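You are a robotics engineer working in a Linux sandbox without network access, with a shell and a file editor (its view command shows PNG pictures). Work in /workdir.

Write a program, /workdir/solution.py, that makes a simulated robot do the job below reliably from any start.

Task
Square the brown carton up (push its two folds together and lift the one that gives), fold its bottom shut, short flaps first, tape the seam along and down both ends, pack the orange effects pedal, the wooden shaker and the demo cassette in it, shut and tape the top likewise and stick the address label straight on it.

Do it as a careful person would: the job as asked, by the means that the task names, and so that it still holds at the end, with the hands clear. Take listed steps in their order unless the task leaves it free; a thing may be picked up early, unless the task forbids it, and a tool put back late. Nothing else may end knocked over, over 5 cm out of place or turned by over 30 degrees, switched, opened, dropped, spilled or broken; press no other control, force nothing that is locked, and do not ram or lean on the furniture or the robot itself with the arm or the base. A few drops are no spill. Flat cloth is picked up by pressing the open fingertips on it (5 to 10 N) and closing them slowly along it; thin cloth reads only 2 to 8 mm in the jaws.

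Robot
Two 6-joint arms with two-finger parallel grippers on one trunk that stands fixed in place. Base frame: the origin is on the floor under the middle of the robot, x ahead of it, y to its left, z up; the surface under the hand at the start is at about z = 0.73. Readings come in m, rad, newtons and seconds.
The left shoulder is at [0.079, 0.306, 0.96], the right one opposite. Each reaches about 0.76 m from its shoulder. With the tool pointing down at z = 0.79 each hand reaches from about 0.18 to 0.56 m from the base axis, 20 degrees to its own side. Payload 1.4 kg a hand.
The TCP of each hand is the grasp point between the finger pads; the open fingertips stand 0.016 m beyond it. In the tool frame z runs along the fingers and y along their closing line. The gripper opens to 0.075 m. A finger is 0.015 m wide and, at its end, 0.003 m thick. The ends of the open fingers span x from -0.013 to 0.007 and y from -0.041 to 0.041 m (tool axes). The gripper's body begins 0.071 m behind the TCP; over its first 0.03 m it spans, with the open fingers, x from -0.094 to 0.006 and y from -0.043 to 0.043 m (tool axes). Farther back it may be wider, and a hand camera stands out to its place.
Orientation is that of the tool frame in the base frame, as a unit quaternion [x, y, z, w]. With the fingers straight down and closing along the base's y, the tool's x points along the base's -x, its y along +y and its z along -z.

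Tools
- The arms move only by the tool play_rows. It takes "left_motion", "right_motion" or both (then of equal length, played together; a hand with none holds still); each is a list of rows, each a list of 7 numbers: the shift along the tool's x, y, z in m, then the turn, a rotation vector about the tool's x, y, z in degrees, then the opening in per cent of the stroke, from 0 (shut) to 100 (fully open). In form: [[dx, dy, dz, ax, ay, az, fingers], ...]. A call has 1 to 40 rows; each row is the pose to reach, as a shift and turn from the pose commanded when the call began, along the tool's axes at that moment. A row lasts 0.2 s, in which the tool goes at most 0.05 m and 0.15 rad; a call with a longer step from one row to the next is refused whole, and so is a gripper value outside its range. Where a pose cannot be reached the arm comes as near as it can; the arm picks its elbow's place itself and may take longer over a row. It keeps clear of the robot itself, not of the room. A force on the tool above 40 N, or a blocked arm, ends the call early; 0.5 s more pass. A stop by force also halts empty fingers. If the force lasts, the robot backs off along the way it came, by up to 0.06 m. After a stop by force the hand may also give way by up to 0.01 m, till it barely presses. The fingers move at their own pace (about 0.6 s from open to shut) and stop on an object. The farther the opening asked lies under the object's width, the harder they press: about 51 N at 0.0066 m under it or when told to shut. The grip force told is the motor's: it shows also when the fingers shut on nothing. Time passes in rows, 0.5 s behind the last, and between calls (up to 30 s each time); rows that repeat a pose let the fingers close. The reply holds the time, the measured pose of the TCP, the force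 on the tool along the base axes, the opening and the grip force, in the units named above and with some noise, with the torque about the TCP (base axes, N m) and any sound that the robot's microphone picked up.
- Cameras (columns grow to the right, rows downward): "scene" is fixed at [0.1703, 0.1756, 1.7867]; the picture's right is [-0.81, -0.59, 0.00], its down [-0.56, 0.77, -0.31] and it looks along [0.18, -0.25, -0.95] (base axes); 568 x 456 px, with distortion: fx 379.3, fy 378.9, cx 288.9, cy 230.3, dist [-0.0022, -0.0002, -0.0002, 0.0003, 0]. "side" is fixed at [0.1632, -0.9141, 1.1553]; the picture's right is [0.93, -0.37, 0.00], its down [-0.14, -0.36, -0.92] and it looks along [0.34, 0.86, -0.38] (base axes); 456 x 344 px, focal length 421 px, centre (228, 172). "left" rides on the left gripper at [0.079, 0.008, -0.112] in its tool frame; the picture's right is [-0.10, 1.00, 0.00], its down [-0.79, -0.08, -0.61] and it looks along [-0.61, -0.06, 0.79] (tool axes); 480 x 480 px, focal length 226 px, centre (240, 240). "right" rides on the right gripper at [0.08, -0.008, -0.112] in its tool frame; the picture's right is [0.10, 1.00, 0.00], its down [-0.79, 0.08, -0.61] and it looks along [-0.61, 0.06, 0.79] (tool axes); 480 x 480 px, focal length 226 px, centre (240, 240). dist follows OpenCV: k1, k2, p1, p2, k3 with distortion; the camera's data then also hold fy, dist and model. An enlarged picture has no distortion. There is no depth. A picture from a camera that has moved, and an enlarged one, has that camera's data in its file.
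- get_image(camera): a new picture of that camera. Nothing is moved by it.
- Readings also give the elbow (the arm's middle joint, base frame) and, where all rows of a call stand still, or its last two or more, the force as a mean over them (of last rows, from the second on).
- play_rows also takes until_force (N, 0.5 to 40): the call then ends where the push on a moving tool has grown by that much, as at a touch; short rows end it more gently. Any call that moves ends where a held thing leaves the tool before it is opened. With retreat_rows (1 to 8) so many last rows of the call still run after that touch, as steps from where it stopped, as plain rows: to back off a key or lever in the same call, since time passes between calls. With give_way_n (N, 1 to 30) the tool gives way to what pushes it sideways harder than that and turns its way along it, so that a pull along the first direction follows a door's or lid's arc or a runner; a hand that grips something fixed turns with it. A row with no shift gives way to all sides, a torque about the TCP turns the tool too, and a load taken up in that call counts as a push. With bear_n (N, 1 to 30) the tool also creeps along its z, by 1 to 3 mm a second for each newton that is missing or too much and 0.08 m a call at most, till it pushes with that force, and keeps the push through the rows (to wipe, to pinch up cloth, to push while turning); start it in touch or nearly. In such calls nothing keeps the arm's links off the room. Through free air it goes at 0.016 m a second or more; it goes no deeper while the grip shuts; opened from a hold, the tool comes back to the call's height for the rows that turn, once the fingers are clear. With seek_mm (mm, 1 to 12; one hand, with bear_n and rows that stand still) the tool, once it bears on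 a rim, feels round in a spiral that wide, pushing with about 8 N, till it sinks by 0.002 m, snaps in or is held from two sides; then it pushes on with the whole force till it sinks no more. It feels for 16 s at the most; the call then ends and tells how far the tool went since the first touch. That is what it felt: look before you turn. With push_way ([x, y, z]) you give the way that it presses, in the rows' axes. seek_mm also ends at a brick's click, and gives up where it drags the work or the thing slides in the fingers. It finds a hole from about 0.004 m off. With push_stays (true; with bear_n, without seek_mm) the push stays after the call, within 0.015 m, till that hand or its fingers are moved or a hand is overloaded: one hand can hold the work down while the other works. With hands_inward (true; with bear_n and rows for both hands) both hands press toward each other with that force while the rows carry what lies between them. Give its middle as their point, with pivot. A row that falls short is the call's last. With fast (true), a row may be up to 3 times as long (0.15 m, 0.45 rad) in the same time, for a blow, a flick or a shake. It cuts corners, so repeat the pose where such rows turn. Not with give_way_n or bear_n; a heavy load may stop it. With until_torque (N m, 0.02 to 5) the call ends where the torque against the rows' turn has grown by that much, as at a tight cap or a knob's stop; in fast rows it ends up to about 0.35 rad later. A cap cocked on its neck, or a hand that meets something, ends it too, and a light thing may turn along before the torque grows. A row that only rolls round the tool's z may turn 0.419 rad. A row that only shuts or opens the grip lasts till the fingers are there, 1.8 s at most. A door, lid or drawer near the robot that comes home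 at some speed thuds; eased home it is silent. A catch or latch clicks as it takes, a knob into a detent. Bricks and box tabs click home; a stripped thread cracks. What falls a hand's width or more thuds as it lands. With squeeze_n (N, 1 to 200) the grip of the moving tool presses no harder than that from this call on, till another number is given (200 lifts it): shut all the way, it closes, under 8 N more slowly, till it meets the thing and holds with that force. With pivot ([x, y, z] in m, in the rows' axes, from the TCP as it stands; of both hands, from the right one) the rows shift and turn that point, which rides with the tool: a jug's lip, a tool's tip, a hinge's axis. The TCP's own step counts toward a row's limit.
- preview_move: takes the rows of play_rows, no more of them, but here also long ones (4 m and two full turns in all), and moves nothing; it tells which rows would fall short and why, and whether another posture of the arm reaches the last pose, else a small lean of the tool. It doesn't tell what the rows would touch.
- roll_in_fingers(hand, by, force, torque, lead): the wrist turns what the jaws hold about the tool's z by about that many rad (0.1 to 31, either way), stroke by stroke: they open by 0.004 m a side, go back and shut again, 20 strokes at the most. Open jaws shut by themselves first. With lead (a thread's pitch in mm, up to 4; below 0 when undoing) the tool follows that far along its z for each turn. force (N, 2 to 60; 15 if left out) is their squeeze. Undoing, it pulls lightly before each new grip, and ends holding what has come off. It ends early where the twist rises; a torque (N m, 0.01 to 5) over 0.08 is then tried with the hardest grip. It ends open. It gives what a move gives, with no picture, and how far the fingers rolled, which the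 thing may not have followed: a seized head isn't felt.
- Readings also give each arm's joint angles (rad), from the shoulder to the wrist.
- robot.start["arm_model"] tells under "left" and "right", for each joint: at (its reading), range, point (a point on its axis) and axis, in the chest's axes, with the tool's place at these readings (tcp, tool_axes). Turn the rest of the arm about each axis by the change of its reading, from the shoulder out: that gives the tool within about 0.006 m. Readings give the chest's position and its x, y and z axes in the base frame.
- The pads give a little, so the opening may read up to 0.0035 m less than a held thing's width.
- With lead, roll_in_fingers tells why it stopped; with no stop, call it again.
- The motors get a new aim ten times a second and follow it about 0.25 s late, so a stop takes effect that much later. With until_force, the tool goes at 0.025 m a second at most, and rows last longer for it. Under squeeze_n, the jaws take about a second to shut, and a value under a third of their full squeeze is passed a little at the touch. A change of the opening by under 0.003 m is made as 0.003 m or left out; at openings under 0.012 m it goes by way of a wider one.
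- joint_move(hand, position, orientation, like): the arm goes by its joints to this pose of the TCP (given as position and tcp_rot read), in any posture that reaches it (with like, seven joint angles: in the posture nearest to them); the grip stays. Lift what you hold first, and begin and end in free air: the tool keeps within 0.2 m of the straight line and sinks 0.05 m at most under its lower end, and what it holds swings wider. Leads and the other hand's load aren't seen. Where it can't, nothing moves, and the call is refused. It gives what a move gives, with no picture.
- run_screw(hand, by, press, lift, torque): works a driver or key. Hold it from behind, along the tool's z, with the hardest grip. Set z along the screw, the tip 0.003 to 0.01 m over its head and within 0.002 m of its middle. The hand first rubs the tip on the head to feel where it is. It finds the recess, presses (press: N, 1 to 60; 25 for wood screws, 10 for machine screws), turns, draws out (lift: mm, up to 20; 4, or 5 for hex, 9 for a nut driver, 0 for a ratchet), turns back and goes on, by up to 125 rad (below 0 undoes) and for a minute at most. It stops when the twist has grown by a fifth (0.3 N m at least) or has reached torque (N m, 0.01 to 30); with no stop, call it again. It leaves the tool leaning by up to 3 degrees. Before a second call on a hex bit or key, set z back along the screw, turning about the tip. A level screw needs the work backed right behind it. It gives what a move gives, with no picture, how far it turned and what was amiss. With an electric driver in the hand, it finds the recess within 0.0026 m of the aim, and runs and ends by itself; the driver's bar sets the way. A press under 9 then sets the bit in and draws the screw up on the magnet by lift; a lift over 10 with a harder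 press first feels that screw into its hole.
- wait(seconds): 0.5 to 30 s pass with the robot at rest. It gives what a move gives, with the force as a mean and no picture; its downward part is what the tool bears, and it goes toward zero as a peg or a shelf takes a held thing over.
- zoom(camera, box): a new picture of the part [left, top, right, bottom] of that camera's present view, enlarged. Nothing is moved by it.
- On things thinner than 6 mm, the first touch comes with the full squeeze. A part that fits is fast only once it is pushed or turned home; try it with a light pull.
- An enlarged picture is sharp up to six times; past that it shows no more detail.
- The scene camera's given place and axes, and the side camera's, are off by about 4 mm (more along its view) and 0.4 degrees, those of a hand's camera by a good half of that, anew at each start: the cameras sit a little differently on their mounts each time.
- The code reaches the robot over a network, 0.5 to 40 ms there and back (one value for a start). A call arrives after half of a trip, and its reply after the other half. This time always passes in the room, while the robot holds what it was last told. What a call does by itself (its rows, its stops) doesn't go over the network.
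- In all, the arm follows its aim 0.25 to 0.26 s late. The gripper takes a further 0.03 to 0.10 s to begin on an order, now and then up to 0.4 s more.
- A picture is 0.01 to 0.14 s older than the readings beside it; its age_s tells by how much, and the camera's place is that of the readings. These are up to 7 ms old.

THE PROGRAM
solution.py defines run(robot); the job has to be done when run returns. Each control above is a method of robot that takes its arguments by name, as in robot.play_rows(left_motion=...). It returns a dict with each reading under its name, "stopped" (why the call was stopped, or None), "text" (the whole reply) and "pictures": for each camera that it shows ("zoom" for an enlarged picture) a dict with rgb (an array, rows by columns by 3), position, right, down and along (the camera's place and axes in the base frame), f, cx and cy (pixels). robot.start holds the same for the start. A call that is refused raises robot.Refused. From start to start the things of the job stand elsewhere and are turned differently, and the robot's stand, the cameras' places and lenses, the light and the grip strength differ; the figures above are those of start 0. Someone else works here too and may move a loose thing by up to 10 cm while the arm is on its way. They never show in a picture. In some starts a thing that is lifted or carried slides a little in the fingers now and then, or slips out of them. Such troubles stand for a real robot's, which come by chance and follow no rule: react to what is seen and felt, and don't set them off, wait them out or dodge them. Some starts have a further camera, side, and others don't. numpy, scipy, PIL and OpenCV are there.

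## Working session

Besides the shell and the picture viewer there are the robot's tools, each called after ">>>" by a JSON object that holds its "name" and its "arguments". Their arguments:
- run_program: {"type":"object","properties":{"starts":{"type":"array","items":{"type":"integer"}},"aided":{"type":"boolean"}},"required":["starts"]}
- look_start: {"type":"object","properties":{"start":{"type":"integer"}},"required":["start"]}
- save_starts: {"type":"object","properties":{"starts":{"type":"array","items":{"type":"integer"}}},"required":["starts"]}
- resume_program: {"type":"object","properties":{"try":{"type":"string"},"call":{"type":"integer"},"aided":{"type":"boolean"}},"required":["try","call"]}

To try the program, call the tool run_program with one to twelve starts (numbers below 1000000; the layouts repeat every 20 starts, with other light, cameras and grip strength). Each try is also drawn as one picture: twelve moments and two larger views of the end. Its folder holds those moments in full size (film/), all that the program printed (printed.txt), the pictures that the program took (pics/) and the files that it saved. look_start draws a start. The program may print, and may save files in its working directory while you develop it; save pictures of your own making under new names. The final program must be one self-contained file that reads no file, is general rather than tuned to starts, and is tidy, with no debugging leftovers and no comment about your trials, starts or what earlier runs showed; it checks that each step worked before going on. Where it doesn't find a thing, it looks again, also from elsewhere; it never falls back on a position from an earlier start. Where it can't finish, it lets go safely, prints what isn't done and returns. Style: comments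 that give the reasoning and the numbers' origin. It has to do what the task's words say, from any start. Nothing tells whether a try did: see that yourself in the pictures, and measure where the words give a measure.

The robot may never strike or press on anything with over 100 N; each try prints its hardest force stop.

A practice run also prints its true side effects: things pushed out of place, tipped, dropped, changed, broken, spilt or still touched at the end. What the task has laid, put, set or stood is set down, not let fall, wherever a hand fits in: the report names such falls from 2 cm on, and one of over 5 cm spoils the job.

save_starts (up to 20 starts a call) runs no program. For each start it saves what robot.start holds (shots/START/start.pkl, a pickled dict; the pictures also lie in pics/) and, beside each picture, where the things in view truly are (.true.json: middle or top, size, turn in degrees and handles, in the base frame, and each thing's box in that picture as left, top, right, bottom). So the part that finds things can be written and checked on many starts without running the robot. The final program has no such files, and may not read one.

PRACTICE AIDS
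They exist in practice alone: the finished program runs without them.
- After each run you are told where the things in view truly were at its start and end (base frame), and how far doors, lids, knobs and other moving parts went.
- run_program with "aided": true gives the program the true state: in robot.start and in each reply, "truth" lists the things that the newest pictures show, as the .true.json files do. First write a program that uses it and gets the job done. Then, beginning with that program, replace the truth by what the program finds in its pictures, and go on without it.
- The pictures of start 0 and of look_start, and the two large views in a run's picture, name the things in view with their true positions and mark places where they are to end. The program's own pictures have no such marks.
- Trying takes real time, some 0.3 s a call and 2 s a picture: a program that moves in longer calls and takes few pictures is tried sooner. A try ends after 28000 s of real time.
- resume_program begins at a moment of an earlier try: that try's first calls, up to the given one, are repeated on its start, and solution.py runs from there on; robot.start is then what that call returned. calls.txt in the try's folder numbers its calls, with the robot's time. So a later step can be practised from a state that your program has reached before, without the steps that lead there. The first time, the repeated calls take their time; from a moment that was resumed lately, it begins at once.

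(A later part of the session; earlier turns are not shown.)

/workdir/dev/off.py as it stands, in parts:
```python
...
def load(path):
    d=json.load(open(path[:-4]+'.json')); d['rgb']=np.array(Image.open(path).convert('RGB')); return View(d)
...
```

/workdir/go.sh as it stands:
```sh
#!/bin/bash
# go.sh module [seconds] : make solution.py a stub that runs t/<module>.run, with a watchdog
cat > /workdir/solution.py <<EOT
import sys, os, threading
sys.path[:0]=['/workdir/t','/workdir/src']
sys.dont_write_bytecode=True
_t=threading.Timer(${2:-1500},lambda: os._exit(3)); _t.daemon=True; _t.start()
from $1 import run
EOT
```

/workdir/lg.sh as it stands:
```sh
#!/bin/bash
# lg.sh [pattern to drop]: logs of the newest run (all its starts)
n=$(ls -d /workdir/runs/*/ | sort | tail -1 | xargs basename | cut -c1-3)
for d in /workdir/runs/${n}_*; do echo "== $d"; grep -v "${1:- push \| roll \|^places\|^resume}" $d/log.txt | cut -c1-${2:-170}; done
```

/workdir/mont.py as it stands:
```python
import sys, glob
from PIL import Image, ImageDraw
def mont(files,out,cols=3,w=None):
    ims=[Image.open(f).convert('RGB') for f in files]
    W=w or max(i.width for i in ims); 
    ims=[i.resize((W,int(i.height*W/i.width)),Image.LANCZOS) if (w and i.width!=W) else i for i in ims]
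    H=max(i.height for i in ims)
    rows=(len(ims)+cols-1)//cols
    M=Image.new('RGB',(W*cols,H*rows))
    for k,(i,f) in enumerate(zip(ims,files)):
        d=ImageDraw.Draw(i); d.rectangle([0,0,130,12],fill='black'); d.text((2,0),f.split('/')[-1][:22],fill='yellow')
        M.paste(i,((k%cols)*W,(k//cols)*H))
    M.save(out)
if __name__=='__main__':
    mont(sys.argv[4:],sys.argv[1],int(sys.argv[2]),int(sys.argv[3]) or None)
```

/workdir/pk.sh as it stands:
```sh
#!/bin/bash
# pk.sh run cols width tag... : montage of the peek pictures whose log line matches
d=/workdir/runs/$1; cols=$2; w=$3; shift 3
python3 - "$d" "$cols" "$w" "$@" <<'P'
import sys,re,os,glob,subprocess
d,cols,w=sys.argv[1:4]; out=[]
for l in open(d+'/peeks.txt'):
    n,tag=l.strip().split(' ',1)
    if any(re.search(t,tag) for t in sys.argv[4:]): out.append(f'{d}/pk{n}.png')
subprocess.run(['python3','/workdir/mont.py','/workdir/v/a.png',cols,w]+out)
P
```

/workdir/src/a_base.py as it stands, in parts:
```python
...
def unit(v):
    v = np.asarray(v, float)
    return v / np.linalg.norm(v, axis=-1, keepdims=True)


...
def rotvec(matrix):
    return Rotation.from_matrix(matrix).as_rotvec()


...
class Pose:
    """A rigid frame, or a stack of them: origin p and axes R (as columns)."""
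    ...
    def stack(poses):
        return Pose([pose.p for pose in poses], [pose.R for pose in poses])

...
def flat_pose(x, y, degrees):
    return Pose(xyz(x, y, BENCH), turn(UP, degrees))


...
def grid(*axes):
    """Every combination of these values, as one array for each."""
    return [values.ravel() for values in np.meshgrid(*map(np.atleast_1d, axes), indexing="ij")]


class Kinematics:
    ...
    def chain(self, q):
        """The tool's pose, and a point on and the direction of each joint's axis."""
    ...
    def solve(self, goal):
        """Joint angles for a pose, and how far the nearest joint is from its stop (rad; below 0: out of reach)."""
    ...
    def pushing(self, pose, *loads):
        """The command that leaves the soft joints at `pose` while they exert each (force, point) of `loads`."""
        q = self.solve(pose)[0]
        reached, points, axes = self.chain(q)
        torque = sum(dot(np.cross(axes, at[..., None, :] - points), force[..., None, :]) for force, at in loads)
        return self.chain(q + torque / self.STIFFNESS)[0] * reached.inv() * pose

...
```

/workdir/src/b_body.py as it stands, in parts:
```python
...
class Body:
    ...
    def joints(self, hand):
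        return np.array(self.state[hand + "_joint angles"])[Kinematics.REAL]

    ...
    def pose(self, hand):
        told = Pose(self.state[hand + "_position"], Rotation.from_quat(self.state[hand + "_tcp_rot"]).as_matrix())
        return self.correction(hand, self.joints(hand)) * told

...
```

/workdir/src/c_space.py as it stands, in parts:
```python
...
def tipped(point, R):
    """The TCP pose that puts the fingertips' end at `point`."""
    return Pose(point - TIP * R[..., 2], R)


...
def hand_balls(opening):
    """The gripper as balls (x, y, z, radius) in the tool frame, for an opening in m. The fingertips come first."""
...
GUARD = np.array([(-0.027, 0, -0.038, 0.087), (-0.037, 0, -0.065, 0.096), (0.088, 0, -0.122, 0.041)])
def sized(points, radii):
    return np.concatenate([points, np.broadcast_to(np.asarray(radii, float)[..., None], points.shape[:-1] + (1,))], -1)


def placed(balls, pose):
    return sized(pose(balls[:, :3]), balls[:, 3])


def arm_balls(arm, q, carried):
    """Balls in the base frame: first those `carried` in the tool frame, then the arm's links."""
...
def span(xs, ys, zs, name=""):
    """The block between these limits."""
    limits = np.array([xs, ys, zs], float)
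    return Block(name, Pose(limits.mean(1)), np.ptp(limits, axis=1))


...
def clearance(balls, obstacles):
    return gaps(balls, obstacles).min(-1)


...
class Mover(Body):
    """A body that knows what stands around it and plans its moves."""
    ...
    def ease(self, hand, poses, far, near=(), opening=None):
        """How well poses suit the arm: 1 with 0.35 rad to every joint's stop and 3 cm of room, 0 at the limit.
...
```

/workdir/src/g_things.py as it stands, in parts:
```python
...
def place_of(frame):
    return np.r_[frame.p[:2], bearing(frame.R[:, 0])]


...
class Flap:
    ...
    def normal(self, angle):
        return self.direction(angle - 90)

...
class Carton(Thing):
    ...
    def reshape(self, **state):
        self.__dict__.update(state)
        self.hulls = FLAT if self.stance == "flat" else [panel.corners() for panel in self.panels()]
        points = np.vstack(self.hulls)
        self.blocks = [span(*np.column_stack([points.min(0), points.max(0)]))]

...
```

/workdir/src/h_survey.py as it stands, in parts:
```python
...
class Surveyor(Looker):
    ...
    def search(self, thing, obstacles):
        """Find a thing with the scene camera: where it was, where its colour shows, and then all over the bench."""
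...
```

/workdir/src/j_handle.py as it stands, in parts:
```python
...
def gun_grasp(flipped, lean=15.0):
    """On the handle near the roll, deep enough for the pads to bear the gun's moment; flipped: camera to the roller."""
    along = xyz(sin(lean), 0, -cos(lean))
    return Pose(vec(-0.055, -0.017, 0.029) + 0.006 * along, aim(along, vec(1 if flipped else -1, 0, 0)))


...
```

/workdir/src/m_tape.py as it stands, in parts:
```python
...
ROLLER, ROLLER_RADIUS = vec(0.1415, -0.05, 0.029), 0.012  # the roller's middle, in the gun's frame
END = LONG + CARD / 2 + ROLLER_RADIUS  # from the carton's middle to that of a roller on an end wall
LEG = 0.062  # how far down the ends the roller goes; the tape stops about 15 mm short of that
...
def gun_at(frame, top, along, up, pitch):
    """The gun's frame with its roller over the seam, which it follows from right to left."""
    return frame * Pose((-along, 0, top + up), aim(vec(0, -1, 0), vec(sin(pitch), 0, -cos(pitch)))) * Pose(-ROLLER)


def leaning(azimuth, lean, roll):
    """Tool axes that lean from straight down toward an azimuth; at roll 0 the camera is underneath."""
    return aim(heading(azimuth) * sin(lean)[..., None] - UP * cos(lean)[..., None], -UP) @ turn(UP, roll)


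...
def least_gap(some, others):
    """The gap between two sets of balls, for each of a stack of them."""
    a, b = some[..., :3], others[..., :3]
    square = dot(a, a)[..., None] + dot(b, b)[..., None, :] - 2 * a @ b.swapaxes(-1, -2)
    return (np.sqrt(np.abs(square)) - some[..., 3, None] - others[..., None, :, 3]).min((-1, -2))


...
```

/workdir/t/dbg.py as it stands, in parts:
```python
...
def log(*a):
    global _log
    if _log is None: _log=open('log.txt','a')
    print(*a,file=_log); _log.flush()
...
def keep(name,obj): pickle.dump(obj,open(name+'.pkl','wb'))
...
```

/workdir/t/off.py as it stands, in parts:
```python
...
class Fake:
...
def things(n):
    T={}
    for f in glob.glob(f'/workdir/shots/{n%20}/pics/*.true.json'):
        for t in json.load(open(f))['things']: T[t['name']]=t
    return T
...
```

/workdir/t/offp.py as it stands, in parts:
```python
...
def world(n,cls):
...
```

```bash
cd /workdir; ./lg.sh '^places'; ./pk.sh 076_start5 4 400 .
```

```text
== /workdir/runs/076_start5
resume /workdir/ck/333.20_1.6184_0.9882.pkl 333.20_1.6186_0.9883
arrange 0 0.94 1.55 [1.0, 1.0, 1.0, 0.94, 1.0, 1.0, 1.0]
shift tape gun right 4.96 [ 0.5227 -0.4676  9.287 ] [ 0.52 -0.48 45.  ]
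confirm tape gun 0.84 [ 6.2 -3.  -0. ]
confirm tape gun 0.98 [ 3.9 -3.6 -1.3]
holder 0.88
[259 t=391] peek held [-0.0401 -0.0017  0.1752] [-0.3  2.3 18.3] th=88 bbf=90 fbf=90 lbf=90 rbf=90 [0.345, -0.251, 0.856] -66 90
[260 t=393] roll [-140.  -55.  -10.    0.    0.] [-142.   -2.  -56.] [ 1.  0. -0.]
[261 t=395] roll [-120.  -55.  -10.    2.    0.] [-121.   -1.  -56.] [ 3.  0. -0.]
[262 t=396] roll [-116.  -55.  -10.    4.    0.] [-119.   -1.  -55.] [ 5. -1.  1.]
[263 t=398] roll [-119.  -12.  -10.    4.    0.] [-119.   -2.  -18.] [ 4.  1. -0.]
[264 t=399] roll [-119.   -9.  -10.    4.    0.] [-119.   -3.  -15.] [3. 0. 0.]
[265 t=400] roll [-119.   -6.  -10.    4.    0.] [-119.   -3.  -12.] [ 3. -0. -0.]
[266 t=401] roll [-119.   -3.  -10.    4.    0.] [-119.   -3.   -9.] [ 3. -1.  0.]
[267 t=402] roll [-119.   -0.  -10.    4.    0.] [-119.   -3.   -5.] [ 3. -0.  1.]
[268 t=403] roll [-116.    3.  -10.    4.    0.] [-113.   -1.    4.] [2. 0. 1.]
[269 t=404] roll [-113.    6.  -10.    4.    0.] [-68. -10.  12.] [ 0. -0.  1.]
[270 t=406] roll [-58.  12.  -5.   2.   3.] [-31.  -9.  10.] [1. 0. 4.]
[271 t=408] roll [-44.  12.  -5.   2.   5.] [-22.  -8.  10.] [ 2. -0.  6.]
[272 t=409] roll [-30.  12.  -5.   2.   5.] [-9. -7. 10.] [0. 0. 5.]
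[273 t=409] peek first end th=88 bbf=90 fbf=90 lbf=90 rbf=90 [0.345, -0.251, 0.856] -66 90
[277 t=422] roll [20. 10. 15.  1.  6.] [26.  1.  9.] [1. 1. 6.]
[278 t=426] roll [50. 10. 35.  1.  6.] [57.  2.  8.] [ 0. -0.  6.]
[279 t=429] roll [70. 10. 55.  1.  6.] [73.  1.  6.] [ 1. -1.  6.]
[280 t=432] roll [85. 10. 78.  1.  6.] [86.  1.  5.] [ 0. -1.  6.]
[281 t=432] peek top th=88 bbf=90 fbf=90 lbf=90 rbf=90 [0.345, -0.251, 0.856] -66 90
anchor [0.64] [-0.085   0.04    0.1792]
[283 t=440]   !! ['left hand out of reach, approached as far as the arm can: row 12 (row 12: the arm would meet the other arm; short by 0.01 m and 0.035 rad)']
[284 t=440] peek anchor [-0.0853  0.0408  0.1782] [-1.6  1.2 14.4] th=88 bbf=90 fbf=90 lbf=90 rbf=90 [0.345, -0.251, 0.856] -66 90
[285 t=441]   !! ['right hand out of reach, approached as far as the arm can: row 1 (row 1: the arm would meet the other arm; short by 0.008 m and 0.035 rad)']
[285 t=441] roll [92.  5. 78.  2.  4.] [86.  1.  5.] [ 1. -1.  6.]
[286 t=442]   !! ['right hand out of reach, approached as far as the arm can: row 1 (row 1: the arm would meet the other arm; short by 0.006 m and 0.0 rad)']
[286 t=442] roll [98.  5. 78.  2.  4.] [86.  1.  5.] [ 1. -1.  6.]
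[287 t=443]   !! ['right hand out of reach, approached as far as the arm can: row 1 (row 1: the arm would meet the other arm; short by 0.006 m and 0.0 rad)']
[287 t=443] roll [104.   5.  78.   2.   4.] [86.  1.  5.] [2. 1. 6.]
[288 t=443]   !! ['right hand out of reach, approached as far as the arm can: row 1 (row 1: the arm would meet the other arm; short by 0.006 m and 0.0 rad)']
[288 t=443] roll [110.   5.  78.   2.   4.] [86.  1.  5.] [-0. -1.  5.]
[289 t=444]   !! ['right hand out of reach, approached as far as the arm can: row 1 (row 1: the arm would meet the other arm; short by 0.006 m and 0.0 rad)']
[289 t=444] roll [116.   5.  78.   2.   4.] [86.  1.  5.] [ 1. -0.  5.]
[290 t=445]   !! ['right hand out of reach, approached as far as the arm can: row 1 (row 1: the arm would meet the other arm; short by 0.006 m and 0.0 rad)']
[290 t=445] roll [122.   5.  78.   2.   4.] [86.  1.  5.] [ 1. -0.  6.]
[291 t=446]   !! ['right hand out of reach, approached as far as the arm can: row 1 (row 1: the arm would meet the other arm; short by 0.006 m and 0.0 rad)']
[291 t=446] roll [128.   5.  78.   2.   4.] [87.  1.  5.] [ 1. -1.  6.]
[292 t=446]   !! ['right hand out of reach, approached as far as the arm can: row 1 (row 1: the arm would meet the other arm; short by 0.006 m and 0.0 rad)']
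[292 t=446] roll [134.   5.  78.   2.   4.] [87.  1.  5.] [ 0. -1.  5.]
[293 t=447]   !! ['right hand out of reach, approached as far as the arm can: row 1 (row 1: the arm would meet the other arm; short by 0.006 m and 0.0 rad)']
[293 t=447] roll [140.   5.  78.   2.   4.] [87.  1.  5.] [ 1. -1.  5.]
[294 t=448]   !! ['right hand out of reach, approached as far as the arm can: row 1 (row 1: the arm would meet the other arm; short by 0.006 m and 0.0 rad)']
[294 t=448] roll [146.   5.  78.   2.   4.] [87.  1.  5.] [ 1. -1.  6.]
[295 t=448]   !! ['right hand out of reach, approached as far as the arm can: row 1 (row 1: the arm would meet the other arm; short by 0.006 m and 0.0 rad)']
[295 t=448] roll [152.   5.  78.   2.   4.] [87.  1.  5.] [ 0. -0.  5.]
[296 t=449]   !! ['right hand out of reach, approached as far as the arm can: row 1 (row 1: the arm would meet the other arm; short by 0.006 m and 0.0 rad)']
[296 t=449] roll [158.   5.  78.   2.   4.] [87.  1.  5.] [2. 0. 6.]
[297 t=450]   !! ['right hand out of reach, approached as far as the arm can: row 1 (row 1: the arm would meet the other arm; short by 0.006 m and 0.0 rad)']
[297 t=450] roll [164.   5.  78.   2.   4.] [87.  1.  5.] [ 1. -1.  5.]
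Traceback (most recent call last):
  File "/workdir/t/dbg.py", line 79, in stages
    try: s(b)
         ~^^^
  File "/workdir/t/r3.py", line 15, in tape
    def tape(b): b.tape(); b.track()
                 ~~~~~~^^
  File "/workdir/src/m_tape.py", line 101, in tape
    self.second_end(top)
    ~~~~~~~~~~~~~~~^^^^^
  File "/workdir/src/m_tape.py", line 176, in second_end
    raise Failed("the roller does not find the carton's far edge")
a_base.Failed: the roller does not find the carton's far edge

[298 t=450] peek failed th=88 bbf=90 fbf=90 lbf=90 rbf=90 [0.345, -0.251, 0.856] -66 90
```

View /workdir/v/a.png

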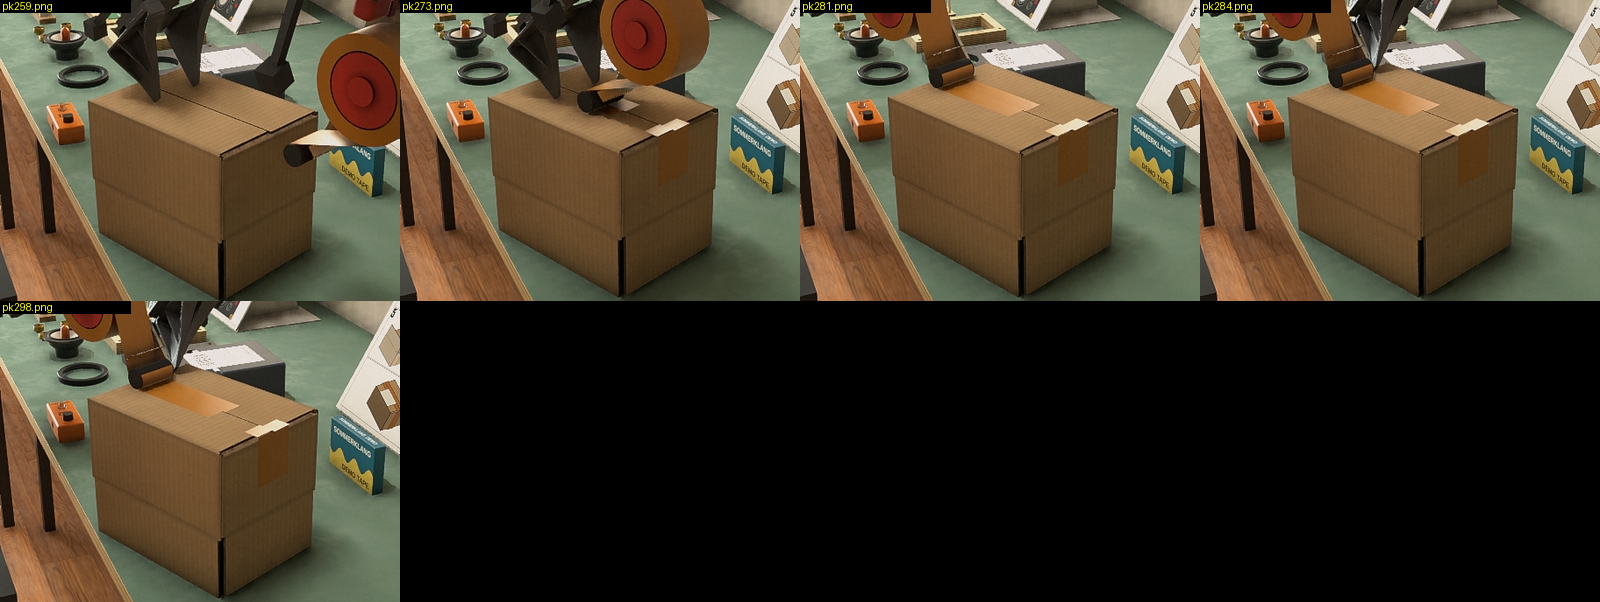

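```bash
cd /workdir
cat > t/q1.py <<'E'
from dbg import *
from n_turn import *
def run(robot):
    b=Mover(robot); rng=np.random.default_rng(1); out=[]; t0=time.time(); shown=0
    def rows(h,poses):
        S=b.cmd[h].inv()*Pose.stack(poses); return np.column_stack([S.p,rotvec(S.R)/DEG,0*S.p[:,0]+(0 if h=='left' else 30)]).tolist()
    for k in range(20000):
        if len(out)>=420 or time.time()-t0>420: break
        F=flat_pose(rng.uniform(.36,.5),rng.uniform(-.34,-.06),rng.uniform(-90,-40)); top=rng.choice([.105,.179])
        if rng.random()<.75: R=gun_at(F,top,rng.uniform(0.0,.16),rng.uniform(-.07,.02),rng.uniform(20,85))*gun_grasp(True)
        else: R=F*tipped(vec(rng.uniform(-.05,.1),rng.uniform(-.07,.07),top),leaning(*np.array([rng.uniform(90,270),rng.uniform(0,60),rng.uniform(-180,180)])))
        L=F*tipped(vec(rng.uniform(-.12,.06),rng.uniform(-.07,.09),top+rng.uniform(-.08,.02)),leaning(*np.array([rng.uniform(-80,40),rng.uniform(10,75),rng.uniform(-120,120)])))
        qR,mR=b.arm['right'].solve(R); qL,mL=b.arm['left'].solve(L)
        if min(mR,mL)<0.08: continue
        if clearance(placed(GUARD,R),b.core)<0.01: continue
        d=np.zeros(6); d[0]=0.7*b.arm['left'].mirror*rng.uniform(0.3,1); d[1]=-0.6*rng.random()
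        Q=qL+np.linspace(1,-0.1,32)[:,None]*d
        if (Q<b.arm['left'].low+.05).any() or (Q>b.arm['left'].high-.05).any(): continue
        PL=b.arm['left'].chain(Q)[0]
        if clearance(placed(GUARD,PL),b.core).min()<0.01: continue
        car=hand_balls(0.02)
        g=least_gap(arm_balls(b.arm['left'],Q,car),arm_balls(b.arm['right'],qR,car)[None])
        if g[0]<0.09 or g[-1]>0.03: continue
        q0={h:b.joints(h) for h in HANDS}
        lead=[b.arm['left'].chain(q0['left']+s*(Q[0]-q0['left']))[0] for s in (.33,.66,1,1,1,1)]
        rl=[b.cmd['right']]*2+[b.arm['right'].chain(q0['right']+s*(qR-q0['right']))[0] for s in (.25,.5,.75,1)]
        try: r=robot.preview_move(left_motion=rows('left',lead+[PL[i] for i in range(32)]),right_motion=rows('right',rl+[R]*32))
        except robot.Refused as e: log('refused',str(e)[:200]); continue
        if shown<3: log(r['text'][:900]); shown+=1
        out.append((Q,qR,r['text']))
    keep('prev',out); log(len(out),time.time()-t0)
E
./go.sh q1 700
```

```text
(no output)
```

>>> {"name": "run_program", "arguments": {"starts": [5], "aided": true}}

```text
start 5: the program ran to its end; ended at 20 s after 420 calls; force stops 0; side effects: none; picture: runs/077_start5/film.png
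truly, at the start (base frame, m): brown carton middle [0.475, -0.085, 0.732], turned -90.0 degrees; orange effects pedal middle [0.336, 0.144, 0.749], turned 178.0 degrees; brown carton inside top [0.43, -0.085, 0.808], turned -90.0 degrees; wooden shaker middle [0.465, 0.149, 0.748], turned -112.0 degrees; demo cassette middle [0.665, -0.16, 0.765], turned -88.0 degrees; address label middle [0.6, 0.155, 0.805], turned -90.0 degrees; woofer middle [0.415, 0.465, 0.759], turned -90.0 degrees; brass thumb nut middle [0.395, 0.563, 0.737], turned -90.0 degrees; brown carton front bottom flap middle [0.386, -0.085, 0.732], turned to 0.0 degrees (shut 90.0, open 0.0); brown carton left bottom flap middle [0.39, -0.055, 0.738], turned to 0.0 degrees (shut 90.0, open 0.0); brown carton back bottom flap middle [0.386, -0.235, 0.741], turned to 0.0 degrees (shut 90.0, open 0.0); woofer ring middle [0.415, 0.345, 0.735], turned -90.0 degrees; brown carton right bottom flap middle [0.39, -0.265, 0.734], turned to -0.0 degrees (shut 90.0, open 0.0); brown carton left wall middle [0.475, -0.055, 0.738], turned to 2.0 degrees (shut 90.0, open 0.0); brown carton back wall middle [0.475, -0.235, 0.741], turned to 178.0 degrees (shut 90.0, open 0.0); brown carton right wall middle [0.475, -0.265, 0.734], turned to 2.0 degrees (shut 90.0, open 0.0)
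truly, at the end (base frame, m): brown carton middle [0.475, -0.085, 0.732], turned -90.0 degrees; orange effects pedal middle [0.336, 0.144, 0.749], turned 178.0 degrees; brown carton inside top [0.43, -0.085, 0.808], turned -90.0 degrees; wooden shaker middle [0.465, 0.149, 0.748], turned -112.0 degrees; demo cassette middle [0.665, -0.16, 0.765], turned -88.0 degrees; address label middle [0.6, 0.155, 0.805], turned -90.0 degrees; woofer middle [0.415, 0.465, 0.759], turned -90.0 degrees; brass thumb nut middle [0.395, 0.563, 0.737], turned -90.0 degrees; brown carton front bottom flap middle [0.386, -0.085, 0.732], turned to 0.0 degrees (shut 90.0, open 0.0); brown carton left bottom flap middle [0.39, -0.055, 0.738], turned to 0.0 degrees (shut 90.0, open 0.0); brown carton back bottom flap middle [0.386, -0.235, 0.741], turned to 0.0 degrees (shut 90.0, open 0.0); woofer ring middle [0.415, 0.345, 0.735], turned -90.0 degrees; brown carton right bottom flap middle [0.39, -0.265, 0.734], turned to -0.0 degrees (shut 90.0, open 0.0); brown carton left wall middle [0.475, -0.055, 0.738], turned to 2.0 degrees (shut 90.0, open 0.0); brown carton back wall middle [0.475, -0.235, 0.741], turned to 178.0 degrees (shut 90.0, open 0.0); brown carton right wall middle [0.475, -0.265, 0.734], turned to 2.0 degrees (shut 90.0, open 0.0)
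truly, parts that move: brown carton front bottom flap turns from 90 (shut) to 0 (open) degrees: 0 at the start, 0 to 0 on the way, 0 at the end; brown carton left bottom flap turns from 90 (shut) to 0 (open) degrees: 0 at the start, 0 to 0 on the way, 0 at the end; brown carton back bottom flap turns from 90 (shut) to 0 (open) degrees: 0 at the start, 0 to 0 on the way, 0 at the end; brown carton right bottom flap turns from 90 (shut) to 0 (open) degrees: -0 at the start, -0 to -0 on the way, -0 at the end; brown carton left wall turns from 90 (shut) to 0 (open) degrees: 2 at the start, 2 to 2 on the way, 2 at the end; brown carton back wall turns from 90 (shut) to 0 (open) degrees: 178 at the start, 178 to 178 on the way, 178 at the end; brown carton right wall turns from 90 (shut) to 0 (open) degrees: 2 at the start, 2 to 2 on the way, 2 at the end
```

```bash
cd /workdir; ./lg.sh xxx 700 | tail -20
```

```text
== /workdir/runs/077_start5
left hand would fall short: row 31, 32, 33, 34, 35, 36, 37, 38 (row 31: the arm would meet the other arm; short by 0.012 m and 0.017 rad; no clear posture reaches the last pose from here; it does with the tool turned by [-0.122, -0.122, -0.192] rad about the base axes)
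left hand would fall short: row 29, 30, 31, 32, 33, 34, 35, 36, 37, 38 (row 29: the arm would meet the other arm; short by 0.007 m and 0.017 rad; no clear posture reaches the last pose from here; it does with the tool turned by [-0.489, 0.175, 0.052] rad about the base axes)
left hand would fall short: row 29, 30, 31, 32, 33, 34, 35, 36, 37, 38 (row 29: the arm would meet the other arm; short by 0.014 m and 0.035 rad; another posture of the arm reaches the last pose)
420 169.53052616119385
```

```bash
cd /workdir; cat > t/q2.py <<'E'
from off import *
from n_turn import *
b=Mover(Fake(5)); D=pickle.load(open('/workdir/runs/077_start5/prev.pkl','rb'))
QL=[];QR=[]
for Q,qR,t in D:
    m=re.search(r'left hand would fall short: row (\d+)[^(]*\(row \d+: the arm would meet',t)
    if not m or 'right hand' in t: continue
    k=int(m.group(1))-7
    if k>=1: QL.append((Q[k]+Q[k-1])/2); QR.append(qR)
QL,QR=np.array(QL),np.array(QR); print(len(QL),len(D))
car=hand_balls(0.0)
A,Bb=arm_balls(b.arm['left'],QL,car),arm_balls(b.arm['right'],QR,hand_balls(0.022))
g=least_gap(A,Bb); print('own model',np.percentile(g,[0,5,25,50,75,95,100]))
def parts(h,q,x):
    arm=b.arm[h]; pose,pts,_=arm.chain(q); sh,el,pi,ya=(pts[:,i] for i in (1,2,3,4)); wr=pose(arm.wrist); mo=unit(ya-wr)
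    L=[(el+(pi-el)*s,x[0]) for s in np.linspace(0,1,9)]+[(sh+(el-sh)*s,x[1]) for s in (.25,.5,.75)]+[(wr+mo*x[2],x[3]),(wr,x[4])]
    L=sized(np.stack([p for p,_ in L],1),[r for _,r in L])
    H=np.array([(x[5],0,x[6],x[7]),(x[8],0,x[9],x[10]),(x[11],0,x[12],x[13]),(x[14],0,x[15],x[16])])
    return np.concatenate([L,placed(H,pose)],1)
x0=np.array([.05,.05,.05,.045,.045,-.027,-.038,.07,-.037,-.065,.08,.088,-.122,.03,0,0,.02])
f=lambda x: np.r_[least_gap(parts('left',QL,x),parts('right',QR,x))/.004,(x-x0)/.02]
r=optimize.least_squares(f,x0,loss='soft_l1',x_scale=.01); x=r.x
print(np.round(x,3)); g=least_gap(parts('left',QL,x),parts('right',QR,x)); print(np.percentile(g,[0,5,25,50,75,95,100]))
a,c=parts('left',QL,x),parts('right',QR,x); d=np.linalg.norm(a[:,:,None,:3]-c[:,None,:,:3],axis=-1)-a[:,:,None,3]-c[:,None,:,3]
from collections import Counter
print(Counter(tuple(map(int,np.unravel_index(i.argmin(),i.shape))) for i in d).most_common(20))
E
cd t; timeout 300 python3 q2.py
```

```text
304 420
own model [-0.0299 -0.0171 -0.003   0.0081  0.0229  0.0326  0.0704]
[ 0.059  0.053  0.045  0.047  0.05  -0.017 -0.048  0.026 -0.082 -0.081  0.015  0.092 -0.124  0.     0.005 -0.036  0.044]
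[-0.0456 -0.0225 -0.008   0.0001  0.0075  0.022   0.0537]
[((8, 17), 54), ((13, 17), 54), ((12, 17), 32), ((7, 17), 27), ((5, 17), 17), ((15, 17), 16), ((6, 17), 12), ((17, 17), 7), ((6, 15), 7), ((4, 15), 7), ((5, 15), 6), ((16, 17), 6), ((2, 12), 6), ((3, 15), 5), ((2, 15), 5), ((4, 17), 4), ((7, 15), 4), ((8, 15), 3), ((4, 12), 3), ((12, 15), 3)]
```

```bash
cd /workdir; cat > t/q3.py <<'E'
from off import *
from n_turn import *
b=Mover(Fake(5)); D=pickle.load(open('/workdir/runs/077_start5/prev.pkl','rb'))
QL=[];QR=[]
from collections import Counter
why=Counter()
for Q,qR,t in D:
    m=re.search(r'left hand would fall short: row (\d+)[^(]*\(row \d+: the arm would meet[^;]*; short by ([\d.]+)',t)
    why[re.sub(r'[\d., ]+',' ',t)[:70]+('R' if 'right hand w' in t else '')]+=1
    if not m or 'right hand w' in t: continue
    k=int(m.group(1))-7
    if k>=1:
        P=b.arm['left'].chain(Q[k-1:k+1])[0]; step=np.linalg.norm(P.p[1]-P.p[0]); s=np.clip(float(m.group(2))/step,0,2)
        QL.append(Q[k]+(Q[k-1]-Q[k])*min(s,1)); QR.append(qR)
print(why.most_common(6))
QL,QR=np.array(QL),np.array(QR)
def frames(h,q):
    arm=b.arm[h]; pose,pts,ax=arm.chain(q); sh,el,pi,ya=(pts[:,i] for i in (1,2,3,4)); wr=pose(arm.wrist)
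    fore=Pose(el,aim(pi-el,ax[:,2])); link=Pose(pi,aim(wr-pi,ax[:,3]))
    return fore,link,pose
FL,FR=frames('left',QL),frames('right',QR)
print(b.arm['left'].wrist,b.arm['left'].link,b.arm['left'].fore, FL[1][0].inv()(b.arm['left'].chain(QL[0])[1][4]))
own=np.array([0]*4+[1]*2+[2]*5)
x0=np.array([(0,0,.05,.05),(0,0,.12,.05),(0,0,.19,.05),(0,0,.25,.05),(0,0,.06,.045),(0,.05,.06,.045),(0,0,-.02,.035),(-.02,0,-.05,.05),(-.044,0,-.09,.06),(.085,0,-.126,.03),(-.044,0,-.16,.04)])
def balls(F,x): return np.concatenate([placed(x[own==i],F[i]) for i in range(3)],1)
def gap(x): x=x.reshape(-1,4); return least_gap(balls(FL,x),balls(FR,x))
rng=np.random.default_rng(0); best=None
for t in range(10):
    s=(x0.ravel() if best is None else best.x)+rng.normal(size=x0.size)*.012*(t>0)
    r=optimize.least_squares(lambda x: np.r_[gap(x)/.004,(x-x0.ravel())/.025],s,loss='soft_l1',x_scale=.01,max_nfev=40)
    if best is None or r.cost<best.cost: best=r; print(t,round(r.cost),np.round(np.percentile(gap(r.x),[0,5,25,50,75,95,100]),3),flush=True)
x=best.x.reshape(-1,4); print(np.round(x,3))
a,c=balls(FL,x),balls(FR,x); d=np.linalg.norm(a[:,:,None,:3]-c[:,None,:,:3],axis=-1)-a[:,:,None,3]-c[:,None,:,3]
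print(Counter(tuple(map(int,np.unravel_index(i.argmin(),i.shape))) for i in d).most_common(14))
E
cd t; timeout 400 python3 q3.py
```

```text
[('left hand would fall short: row (row : the arm would meet the other ar', 314), ('every row is in reach', 88), ('left hand would fall short: row (row : the arm would meet the other arR', 17), ("left hand would fall short: row (row : the arm can't take that pose fr", 1)]
[-0.044  -0.     -0.1663] 0.07399784228056562 0.2522033504932082 [0.     0.0395 0.074 ]
0 363 [-0.041 -0.014 -0.004  0.     0.005  0.013  0.059]
3 238 [-0.035 -0.01  -0.003 -0.     0.003  0.011  0.032]
5 224 [-0.031 -0.01  -0.003 -0.     0.003  0.01   0.033]
7 201 [-0.031 -0.009 -0.003  0.     0.003  0.01   0.033]
9 198 [-0.034 -0.009 -0.003 -0.     0.003  0.009  0.034]
[[-0.018  0.004 -0.022  0.068]
 [-0.097  0.025  0.107  0.027]
 [ 0.024  0.009  0.224  0.058]
 [-0.008 -0.004  0.255  0.033]
 [ 0.008 -0.     0.046  0.036]
 [ 0.004  0.062  0.056  0.033]
 [-0.005 -0.034  0.003  0.023]
 [-0.008  0.038 -0.007  0.028]
 [-0.086 -0.043 -0.049  0.015]
 [ 0.066 -0.048 -0.136  0.01 ]
 [-0.045 -0.001 -0.13   0.021]]
[((4, 6), 28), ((3, 6), 27), ((3, 7), 26), ((5, 7), 22), ((2, 6), 21), ((1, 5), 19), ((1, 8), 17), ((10, 7), 16), ((10, 6), 14), ((4, 7), 13), ((3, 8), 11), ((2, 8), 8), ((0, 5), 8), ((1, 10), 8)]
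```

```bash
cd /workdir; cat > t/q4.py <<'E'
src=open('q3.py').read().split('def frames')[0]; exec(src)
for w in (0,0.04,0.075):
    A,Bb=arm_balls(b.arm['left'],QL,hand_balls(w)),arm_balls(b.arm['right'],QR,hand_balls(w))
    print(w,np.round(np.percentile(least_gap(A,Bb),[0,5,25,50,75,95,100]),3))
g=np.array([0]*16+[1]*32+[2]*12+[3]*3+[4]*5+[5]*7+[6]*2+[7]*2); print(len(g),A.shape)
def gap(x,A=A,Bb=Bb):
    e=np.zeros((len(g),4)); e[:,3]=x[g]; return least_gap(A+e,Bb+e)
r=optimize.least_squares(lambda x: np.r_[gap(x)/.004,x/.03],np.zeros(8),loss='soft_l1',x_scale=.01)
print(np.round(r.x,3),np.round(np.percentile(gap(r.x),[0,5,25,50,75,95,100]),3))
e=np.zeros((len(g),4)); e[:,3]=r.x[g]; a,c=A+e,Bb+e
d=np.linalg.norm(a[:,:,None,:3]-c[:,None,:,:3],axis=-1)-a[:,:,None,3]-c[:,None,:,3]
K=[tuple(map(int,np.unravel_index(i.argmin(),i.shape))) for i in d]; G=gap(r.x)
T={}
for k,v in zip(K,G): T.setdefault((int(g[k[0]]) if k[0]<68 else k[0],int(g[k[1]]) if k[1]<68 else k[1]),[]).append(v)
for k in sorted(T,key=lambda k:-len(T[k]))[:16]: print(k,len(T[k]),np.round(np.percentile(T[k],[0,50,100]),3))
E
cd t; timeout 400 python3 q4.py
```

```text
[('left hand would fall short: row (row : the arm would meet the other ar', 314), ('every row is in reach', 88), ('left hand would fall short: row (row : the arm would meet the other arR', 17), ("left hand would fall short: row (row : the arm can't take that pose fr", 1)]
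0 [-0.029 -0.016  0.002  0.013  0.028  0.04   0.079]
0.04 [-0.027 -0.017 -0.003  0.007  0.019  0.028  0.062]
0.075 [-0.03  -0.019 -0.005  0.003  0.013  0.023  0.048]
79 (304, 79, 4)
[ 0.003 -0.01  -0.008 -0.    -0.013  0.014  0.013 -0.001] [-0.037 -0.02  -0.004  0.     0.004  0.019  0.039]
(74, 0) 57 [-0.004  0.002  0.027]
(3, 0) 48 [-0.024  0.001  0.009]
(77, 0) 24 [-0.004 -0.     0.02 ]
(73, 1) 17 [-0.007  0.004  0.016]
(72, 1) 17 [-0.015 -0.005  0.007]
(2, 0) 16 [-0.007 -0.002  0.006]
(73, 0) 14 [-0.015 -0.006  0.002]
(72, 0) 12 [-0.022 -0.014  0.021]
(74, 1) 10 [0.006 0.015 0.022]
(71, 1) 10 [-0.024 -0.01   0.008]
(78, 0) 9 [-0.003 -0.002  0.003]
(71, 0) 8 [-0.026 -0.004  0.033]
(70, 1) 8 [-0.029 -0.012  0.01 ]
(4, 0) 6 [-0.005  0.001  0.015]
(69, 77) 5 [-0.016  0.004  0.036]
(1, 0) 5 [-0.006  0.001  0.012]
```

```bash
cd /workdir; cat > t/p9.py <<'E'
from offp import *
from n_turn import *
b=world(9,Turner); L,R=b.arm['left'],b.arm['right']
def guard(arm,pose):
    x=arm_balls(arm,arm.solve(pose)[0],hand_balls(0.075))[...,np.r_[0:48:3,48:79],:]; x[...,-11:,3]+=0.014; return x
gunballs=np.vstack([k.balls(0.02) for k in b.things['tape gun'].blocks])
def run(top,frames,steep,V=9,styles=None):
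    cm=[];real=[];reach=[]
    for al,up,p,H,D in ((0.085,.012,steep,.6,5),(END,0.012,steep,1,4),(END,-0.03,(steep+50)/2,-3.5,0),(END,-LEG,50,-3.5,0),(END,-LEG,33,-3,0)):
        g=gun_at(frames,top,al,up,p); P=g*gun_grasp(True)
        C=R.pushing(P,(4.3*UP,g(GUN_MIDDLE)),(-H*frames.R[...,0]-D*UP,g(ROLLER)))
        cm.append(guard(R,C)); real.append(placed(gunballs,g)); reach.append(np.minimum(b.ease('right',P,[BENCH_TOP],(),.024),R.solve(C)[1]/.35+.2))
    cm=np.concatenate(cm,-2); real=np.concatenate(real,-2); reach=np.min(reach,0)
    lid=span((-LONG,LONG),(-SHORT,SHORT),(0,top)); best=np.full(len(frames.p),-9.); arg=np.zeros((len(best),5))
    for al,v,*an in zip(*styles):
        tool=tipped(vec(-al,v,top),leaning(*np.array(an)))
        if clearance(placed(hand_balls(0.0)[8:],tool),[lid])<0.001: continue
        P=frames*tool; m=L.solve(P)[1]/.35; ok=(m>np.maximum(best,0.1))&(reach>0.1)
        if not ok.any(): continue
        P=P[ok]; C=L.pushing(P,(-V*UP,P(0,0,TIP)))
        e=np.minimum.reduce([m[ok],L.solve(C)[1]/.35+.2,least_gap(guard(L,C),cm[ok])/.03,least_gap(arm_balls(L,L.solve(P)[0],hand_balls(0.))[:,16:],real[ok])/.03])
        i=np.flatnonzero(ok)[e>best[ok]]; best[i]=e[e>best[ok]]; arg[i]=(al*1000,v*1000,*an)
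    return np.minimum(best,reach),best,reach,arg
S=grid((0.0,0.05,0.09),(0.05,),(-75,-60,-45,-30,-15),(35,50,65,75),(-90,-45,0,45))
xs,ys=np.arange(.36,.53,.04),np.arange(-.34,-.01,.08)
for top,steep in ((0.179,78),(0.105,62)):
    for hd in (-75,-65,-55,-45):
        F=flat_pose(*grid(xs,ys,hd)); e,be,re_,arg=run(top,F,steep,styles=S)
        print(top,hd,'best',np.round(place_of(F[e.argmax()]),2),arg[e.argmax()])
        for r in range(len(xs)): print('  %.2f'%xs[r],' '.join('%5.1f/%4.1f'%(max(a,-2),c) for a,c in zip(be.reshape(len(xs),-1)[r],re_.reshape(len(xs),-1)[r])),flush=True)
E
cd t; time timeout 500 python3 p9.py
```

```text
0.179 -75 best [  0.36  -0.34 -75.  ] [ 90.  50. -30.  75. -45.]
  0.36   0.4/ 0.5   0.3/ 0.4  -0.8/ 0.3  -2.0/ 0.1  -2.0/-1.2
  0.40  -0.0/ 0.9  -0.2/ 0.7  -0.8/ 0.6  -2.0/ 0.5  -2.0/-1.2
  0.44  -0.7/ 1.2  -0.9/ 0.9  -1.1/ 0.8  -1.6/ 0.7  -2.0/-1.3
  0.48  -1.3/ 1.4  -1.2/ 1.2  -1.7/ 1.0  -2.0/ 0.9  -2.0/-1.4
  0.52  -2.0/ 1.4  -1.8/ 1.4  -2.0/ 1.2  -2.0/ 0.9  -2.0/-1.6
0.179 -65 best [  0.4   -0.26 -65.  ] [ 90.  50. -45.  65. -45.]
  0.36  -2.0/ 0.0  -2.0/-0.1  -2.0/-0.2  -2.0/-0.4  -2.0/-0.7
  0.40   0.8/ 0.6   0.9/ 0.8   0.8/ 0.5  -0.7/ 0.3  -2.0/-0.6
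  0.44   0.8/ 0.8   0.7/ 1.1   0.3/ 1.0  -0.9/ 0.9  -2.0/ 0.6
  0.48   0.2/ 1.1   0.2/ 1.5  -0.2/ 1.3  -0.9/ 1.1  -1.8/ 0.8
  0.52  -0.4/ 1.2  -0.2/ 1.5  -0.7/ 1.4  -1.2/ 1.4  -1.9/ 0.3
0.179 -55 best [  0.48  -0.18 -55.  ] [ 90.  50. -45.  65. -45.]
  0.36  -2.0/-0.3  -2.0/-1.6  -2.0/-1.4  -2.0/-1.3  -2.0/-1.7
  0.40   1.0/ 0.1  -2.0/-0.2  -2.0/-0.3  -2.0/-0.4  -2.0/-0.6
  0.44   0.8/ 0.2   1.0/ 1.0   1.0/ 0.6   0.5/ 0.3  -0.9/ 0.2
  0.48   0.8/ 0.3   0.8/ 1.1   1.0/ 1.4   0.6/ 1.0  -1.0/ 0.7
  0.52   0.4/ 0.6   0.8/ 1.2   0.8/ 1.5   0.2/ 1.5  -1.0/ 1.3
0.179 -45 best [  0.52  -0.1  -45.  ] [ 50.  50. -45.  65. -45.]
  0.36  -2.0/-1.0  -2.0/-1.0  -2.0/-2.8  -2.0/-2.3  -2.0/-2.1
  0.40  -2.0/-0.5  -2.0/-0.6  -2.0/-1.4  -2.0/-1.2  -2.0/-1.2
  0.44  -2.0/-0.7   1.3/ 0.1  -2.0/-0.1  -2.0/-0.2  -2.0/-0.3
  0.48  -2.0/-0.7   1.0/ 0.4   1.2/ 1.0   1.2/ 0.6   0.3/ 0.4
  0.52  -2.0/-0.3   1.0/ 0.6   1.0/ 1.2   1.0/ 1.4   0.4/ 1.0
0.105 -75 best [  0.36  -0.26 -75.  ] [ 90.  50. -30.  65. -45.]
  0.36   0.4/ 0.6   0.5/ 0.6  -0.3/ 0.6  -1.7/ 0.5  -2.0/-0.9
  0.40   0.1/ 0.7  -0.1/ 0.9  -0.5/ 0.8  -1.8/ 0.7  -2.0/-0.9
  0.44  -0.5/ 1.0  -0.8/ 1.2  -1.0/ 1.0  -1.5/ 0.9  -2.0/-0.9
  0.48  -0.8/ 1.3  -1.3/ 1.4  -1.4/ 1.2  -1.8/ 1.1  -2.0/-1.0
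  0.52  -1.0/ 1.4  -1.2/ 1.3  -1.7/ 1.3  -2.0/ 1.3  -2.0/-1.2
0.105 -65 best [  0.4   -0.26 -65.  ] [ 90.  50. -45.  65. -45.]
  0.36  -2.0/-0.3  -2.0/-0.3  -2.0/-0.3  -2.0/-0.3  -2.0/-0.4
  0.40   0.8/ 0.3   1.0/ 0.9   0.8/ 0.9  -0.2/ 0.7  -2.0/-0.0
  0.44   0.8/ 0.5   0.6/ 1.1   0.6/ 1.3  -0.3/ 1.1  -1.8/ 1.0
  0.48   0.4/ 0.8   0.2/ 1.4   0.0/ 1.5  -0.6/ 1.4  -1.5/ 1.3
  0.52   0.3/ 1.1  -0.1/ 1.5  -0.6/ 1.4  -1.0/ 1.4  -1.6/ 1.3
0.105 -55 best [  0.44  -0.18 -55.  ] [ 50.  50. -45.  65. -45.]
  0.36  -2.0/-0.9  -2.0/-0.9  -2.0/-0.9  -2.0/-0.9  -2.0/-0.9
  0.40  -2.0/-0.3   1.1/ 0.3   1.2/ 0.2  -2.0/ 0.0  -2.0/-0.1
  0.44  -2.0/-0.1   1.0/ 0.6   1.0/ 1.2   0.8/ 0.8  -0.4/ 0.5
  0.48   0.8/ 0.1   0.8/ 0.8   1.0/ 1.5   0.8/ 1.5  -0.4/ 1.2
  0.52   0.4/ 0.4   0.8/ 1.1   0.7/ 1.5   0.5/ 1.4  -0.3/ 1.4
0.105 -45 best [  0.48  -0.1  -45.  ] [ 90.  50. -60.  65. -45.]
  0.36  -2.0/-1.2  -2.0/-1.2  -2.0/-2.0  -2.0/-1.7  -2.0/-1.6
  0.40  -2.0/-1.4  -2.0/-0.2  -2.0/-0.6  -2.0/-0.6  -2.0/-0.6
  0.44  -2.0/-1.5  -2.0/ 0.0   1.5/ 0.7   1.5/ 0.4   0.8/ 0.2
  0.48  -2.0/-1.2   1.0/ 0.2   1.2/ 1.0   1.2/ 1.2   0.8/ 0.9
  0.52  -2.0/-0.4   1.0/ 0.4   1.0/ 1.1   1.0/ 1.5   0.8/ 1.5
real	0m4.679s
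user	0m4.666s
sys	0m0.099s
```

```bash
cd /workdir; python3 - <<'P'
s=open('t/p9.py').read()
s=s[:s.index("S=grid(")]+'''
for top,steep in ((0.179,78),(0.105,62)):
  for pl in ((.41,-.24,-66),(.44,-.2,-60),(.47,-.18,-55),(.5,-.14,-47)):
    F=Pose.stack([flat_pose(*pl)]); print(top,pl)
    for v in (0.0,.02,.04):
        row=[]
        for al in (-.03,0,.03,.06):
            e,be,re_,arg=run(top,F,steep,V=10,styles=grid(al,v,(-75,-60,-45,-30),(45,55,65,75),(-90,-60,-30,0))); row.append('%5.1f %s'%(be[0],arg[0,2:].astype(int)))
        print('  ',v,*row,flush=True)
'''
open('t/p10.py','w').write(s)
P
cd t; time timeout 500 python3 p10.py
```

```text
0.179 (0.41, -0.24, -66)
   0.0  -9.0 [0 0 0]  -1.1 [-30  65 -60]  -0.8 [-30  65 -30]  -0.5 [-45  65 -60]
   0.02  -1.5 [-30  65   0]  -0.8 [-30  65 -60]  -0.5 [-30  65 -30]  -0.2 [-30  65 -30]
   0.04  -9.0 [0 0 0]  -0.7 [-30  65 -30]  -0.2 [-30  65 -60]   0.2 [-30  65 -30]
0.179 (0.44, -0.2, -60)
   0.0  -1.0 [-30  65 -90]  -0.8 [-30  65 -30]  -0.5 [-45  65 -30]  -0.5 [-45  65 -60]
   0.02  -0.9 [-30  65 -60]  -0.5 [-30  65 -30]  -0.2 [-45  65   0]   0.1 [-45  65 -60]
   0.04  -0.8 [-30  65 -30]  -0.2 [-30  65 -60]   0.1 [-30  65 -30]   0.5 [-45  65 -60]
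0.179 (0.47, -0.18, -55)
   0.0  -0.9 [-30  65 -90]  -0.7 [-45  65   0]  -0.3 [-45  65 -60]  -0.5 [-45  65 -60]
   0.02  -0.8 [-30  65 -60]  -0.4 [-30  65 -30]  -0.0 [-45  65 -30]   0.1 [-45  65 -60]
   0.04  -0.6 [-30  65 -30]  -0.0 [-30  65 -30]   0.3 [-45  65   0]   0.7 [-45  65 -60]
0.179 (0.5, -0.14, -47)
   0.0  -0.6 [-45  65   0]  -0.1 [-45  65 -60]  -0.2 [-45  65 -60]  -0.4 [-60  65 -30]
   0.02  -0.3 [-45  65   0]   0.2 [-45  65   0]   0.4 [-45  65 -60]   0.1 [-60  65 -30]
   0.04   0.0 [-30  65 -30]   0.5 [-30  65 -30]   1.0 [-45  65 -60]   0.7 [-45  65 -60]
0.105 (0.41, -0.24, -66)
   0.0  -1.4 [-30  65 -90]  -0.9 [-30  65 -30]  -0.7 [-45  65   0]  -0.6 [-45  65 -60]
   0.02  -1.2 [-30  65   0]  -0.7 [-30  65 -30]  -0.3 [-45  65   0]   0.0 [-45  65 -30]
   0.04  -1.1 [-30  65   0]  -0.5 [-30  65   0]   0.1 [-30  65 -30]   0.4 [-45  65   0]
0.105 (0.44, -0.2, -60)
   0.0  -1.0 [-30  65 -90]  -0.8 [-45  65 -30]  -0.3 [-45  65 -60]  -0.5 [-45  55 -60]
   0.02  -0.8 [-30  65 -60]  -0.4 [-45  65   0]   0.0 [-45  65 -30]   0.1 [-45  65 -60]
   0.04  -0.6 [-30  65 -30]  -0.2 [-30  65 -60]   0.2 [-45  65   0]   0.7 [-45  65 -30]
0.105 (0.47, -0.18, -55)
   0.0  -1.0 [-30  65 -90]  -0.4 [-45  65 -30]  -0.3 [-45  65 -60]  -0.5 [-45  55 -60]
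   0.02  -0.8 [-30  65 -60]  -0.3 [-45  65   0]   0.2 [-45  65 -30]   0.1 [-45  65 -60]
   0.04  -0.3 [-30  65 -30]   0.0 [-45  65   0]   0.4 [-45  65   0]   0.7 [-45  65 -60]
0.105 (0.5, -0.14, -47)
   0.0  -0.4 [-45  65   0]   0.0 [-45  65 -30]  -0.2 [-60  65   0]  -0.2 [-60  65 -90]
   0.02  -0.1 [-45  65   0]   0.4 [-45  65 -30]   0.3 [-45  65 -60]   0.2 [-60  65 -30]
   0.04   0.3 [-30  65 -30]   0.6 [-45  65 -30]   0.9 [-45  65 -60]   0.7 [-45  65 -60]
real	0m6.725s
user	0m6.557s
sys	0m0.097s
```

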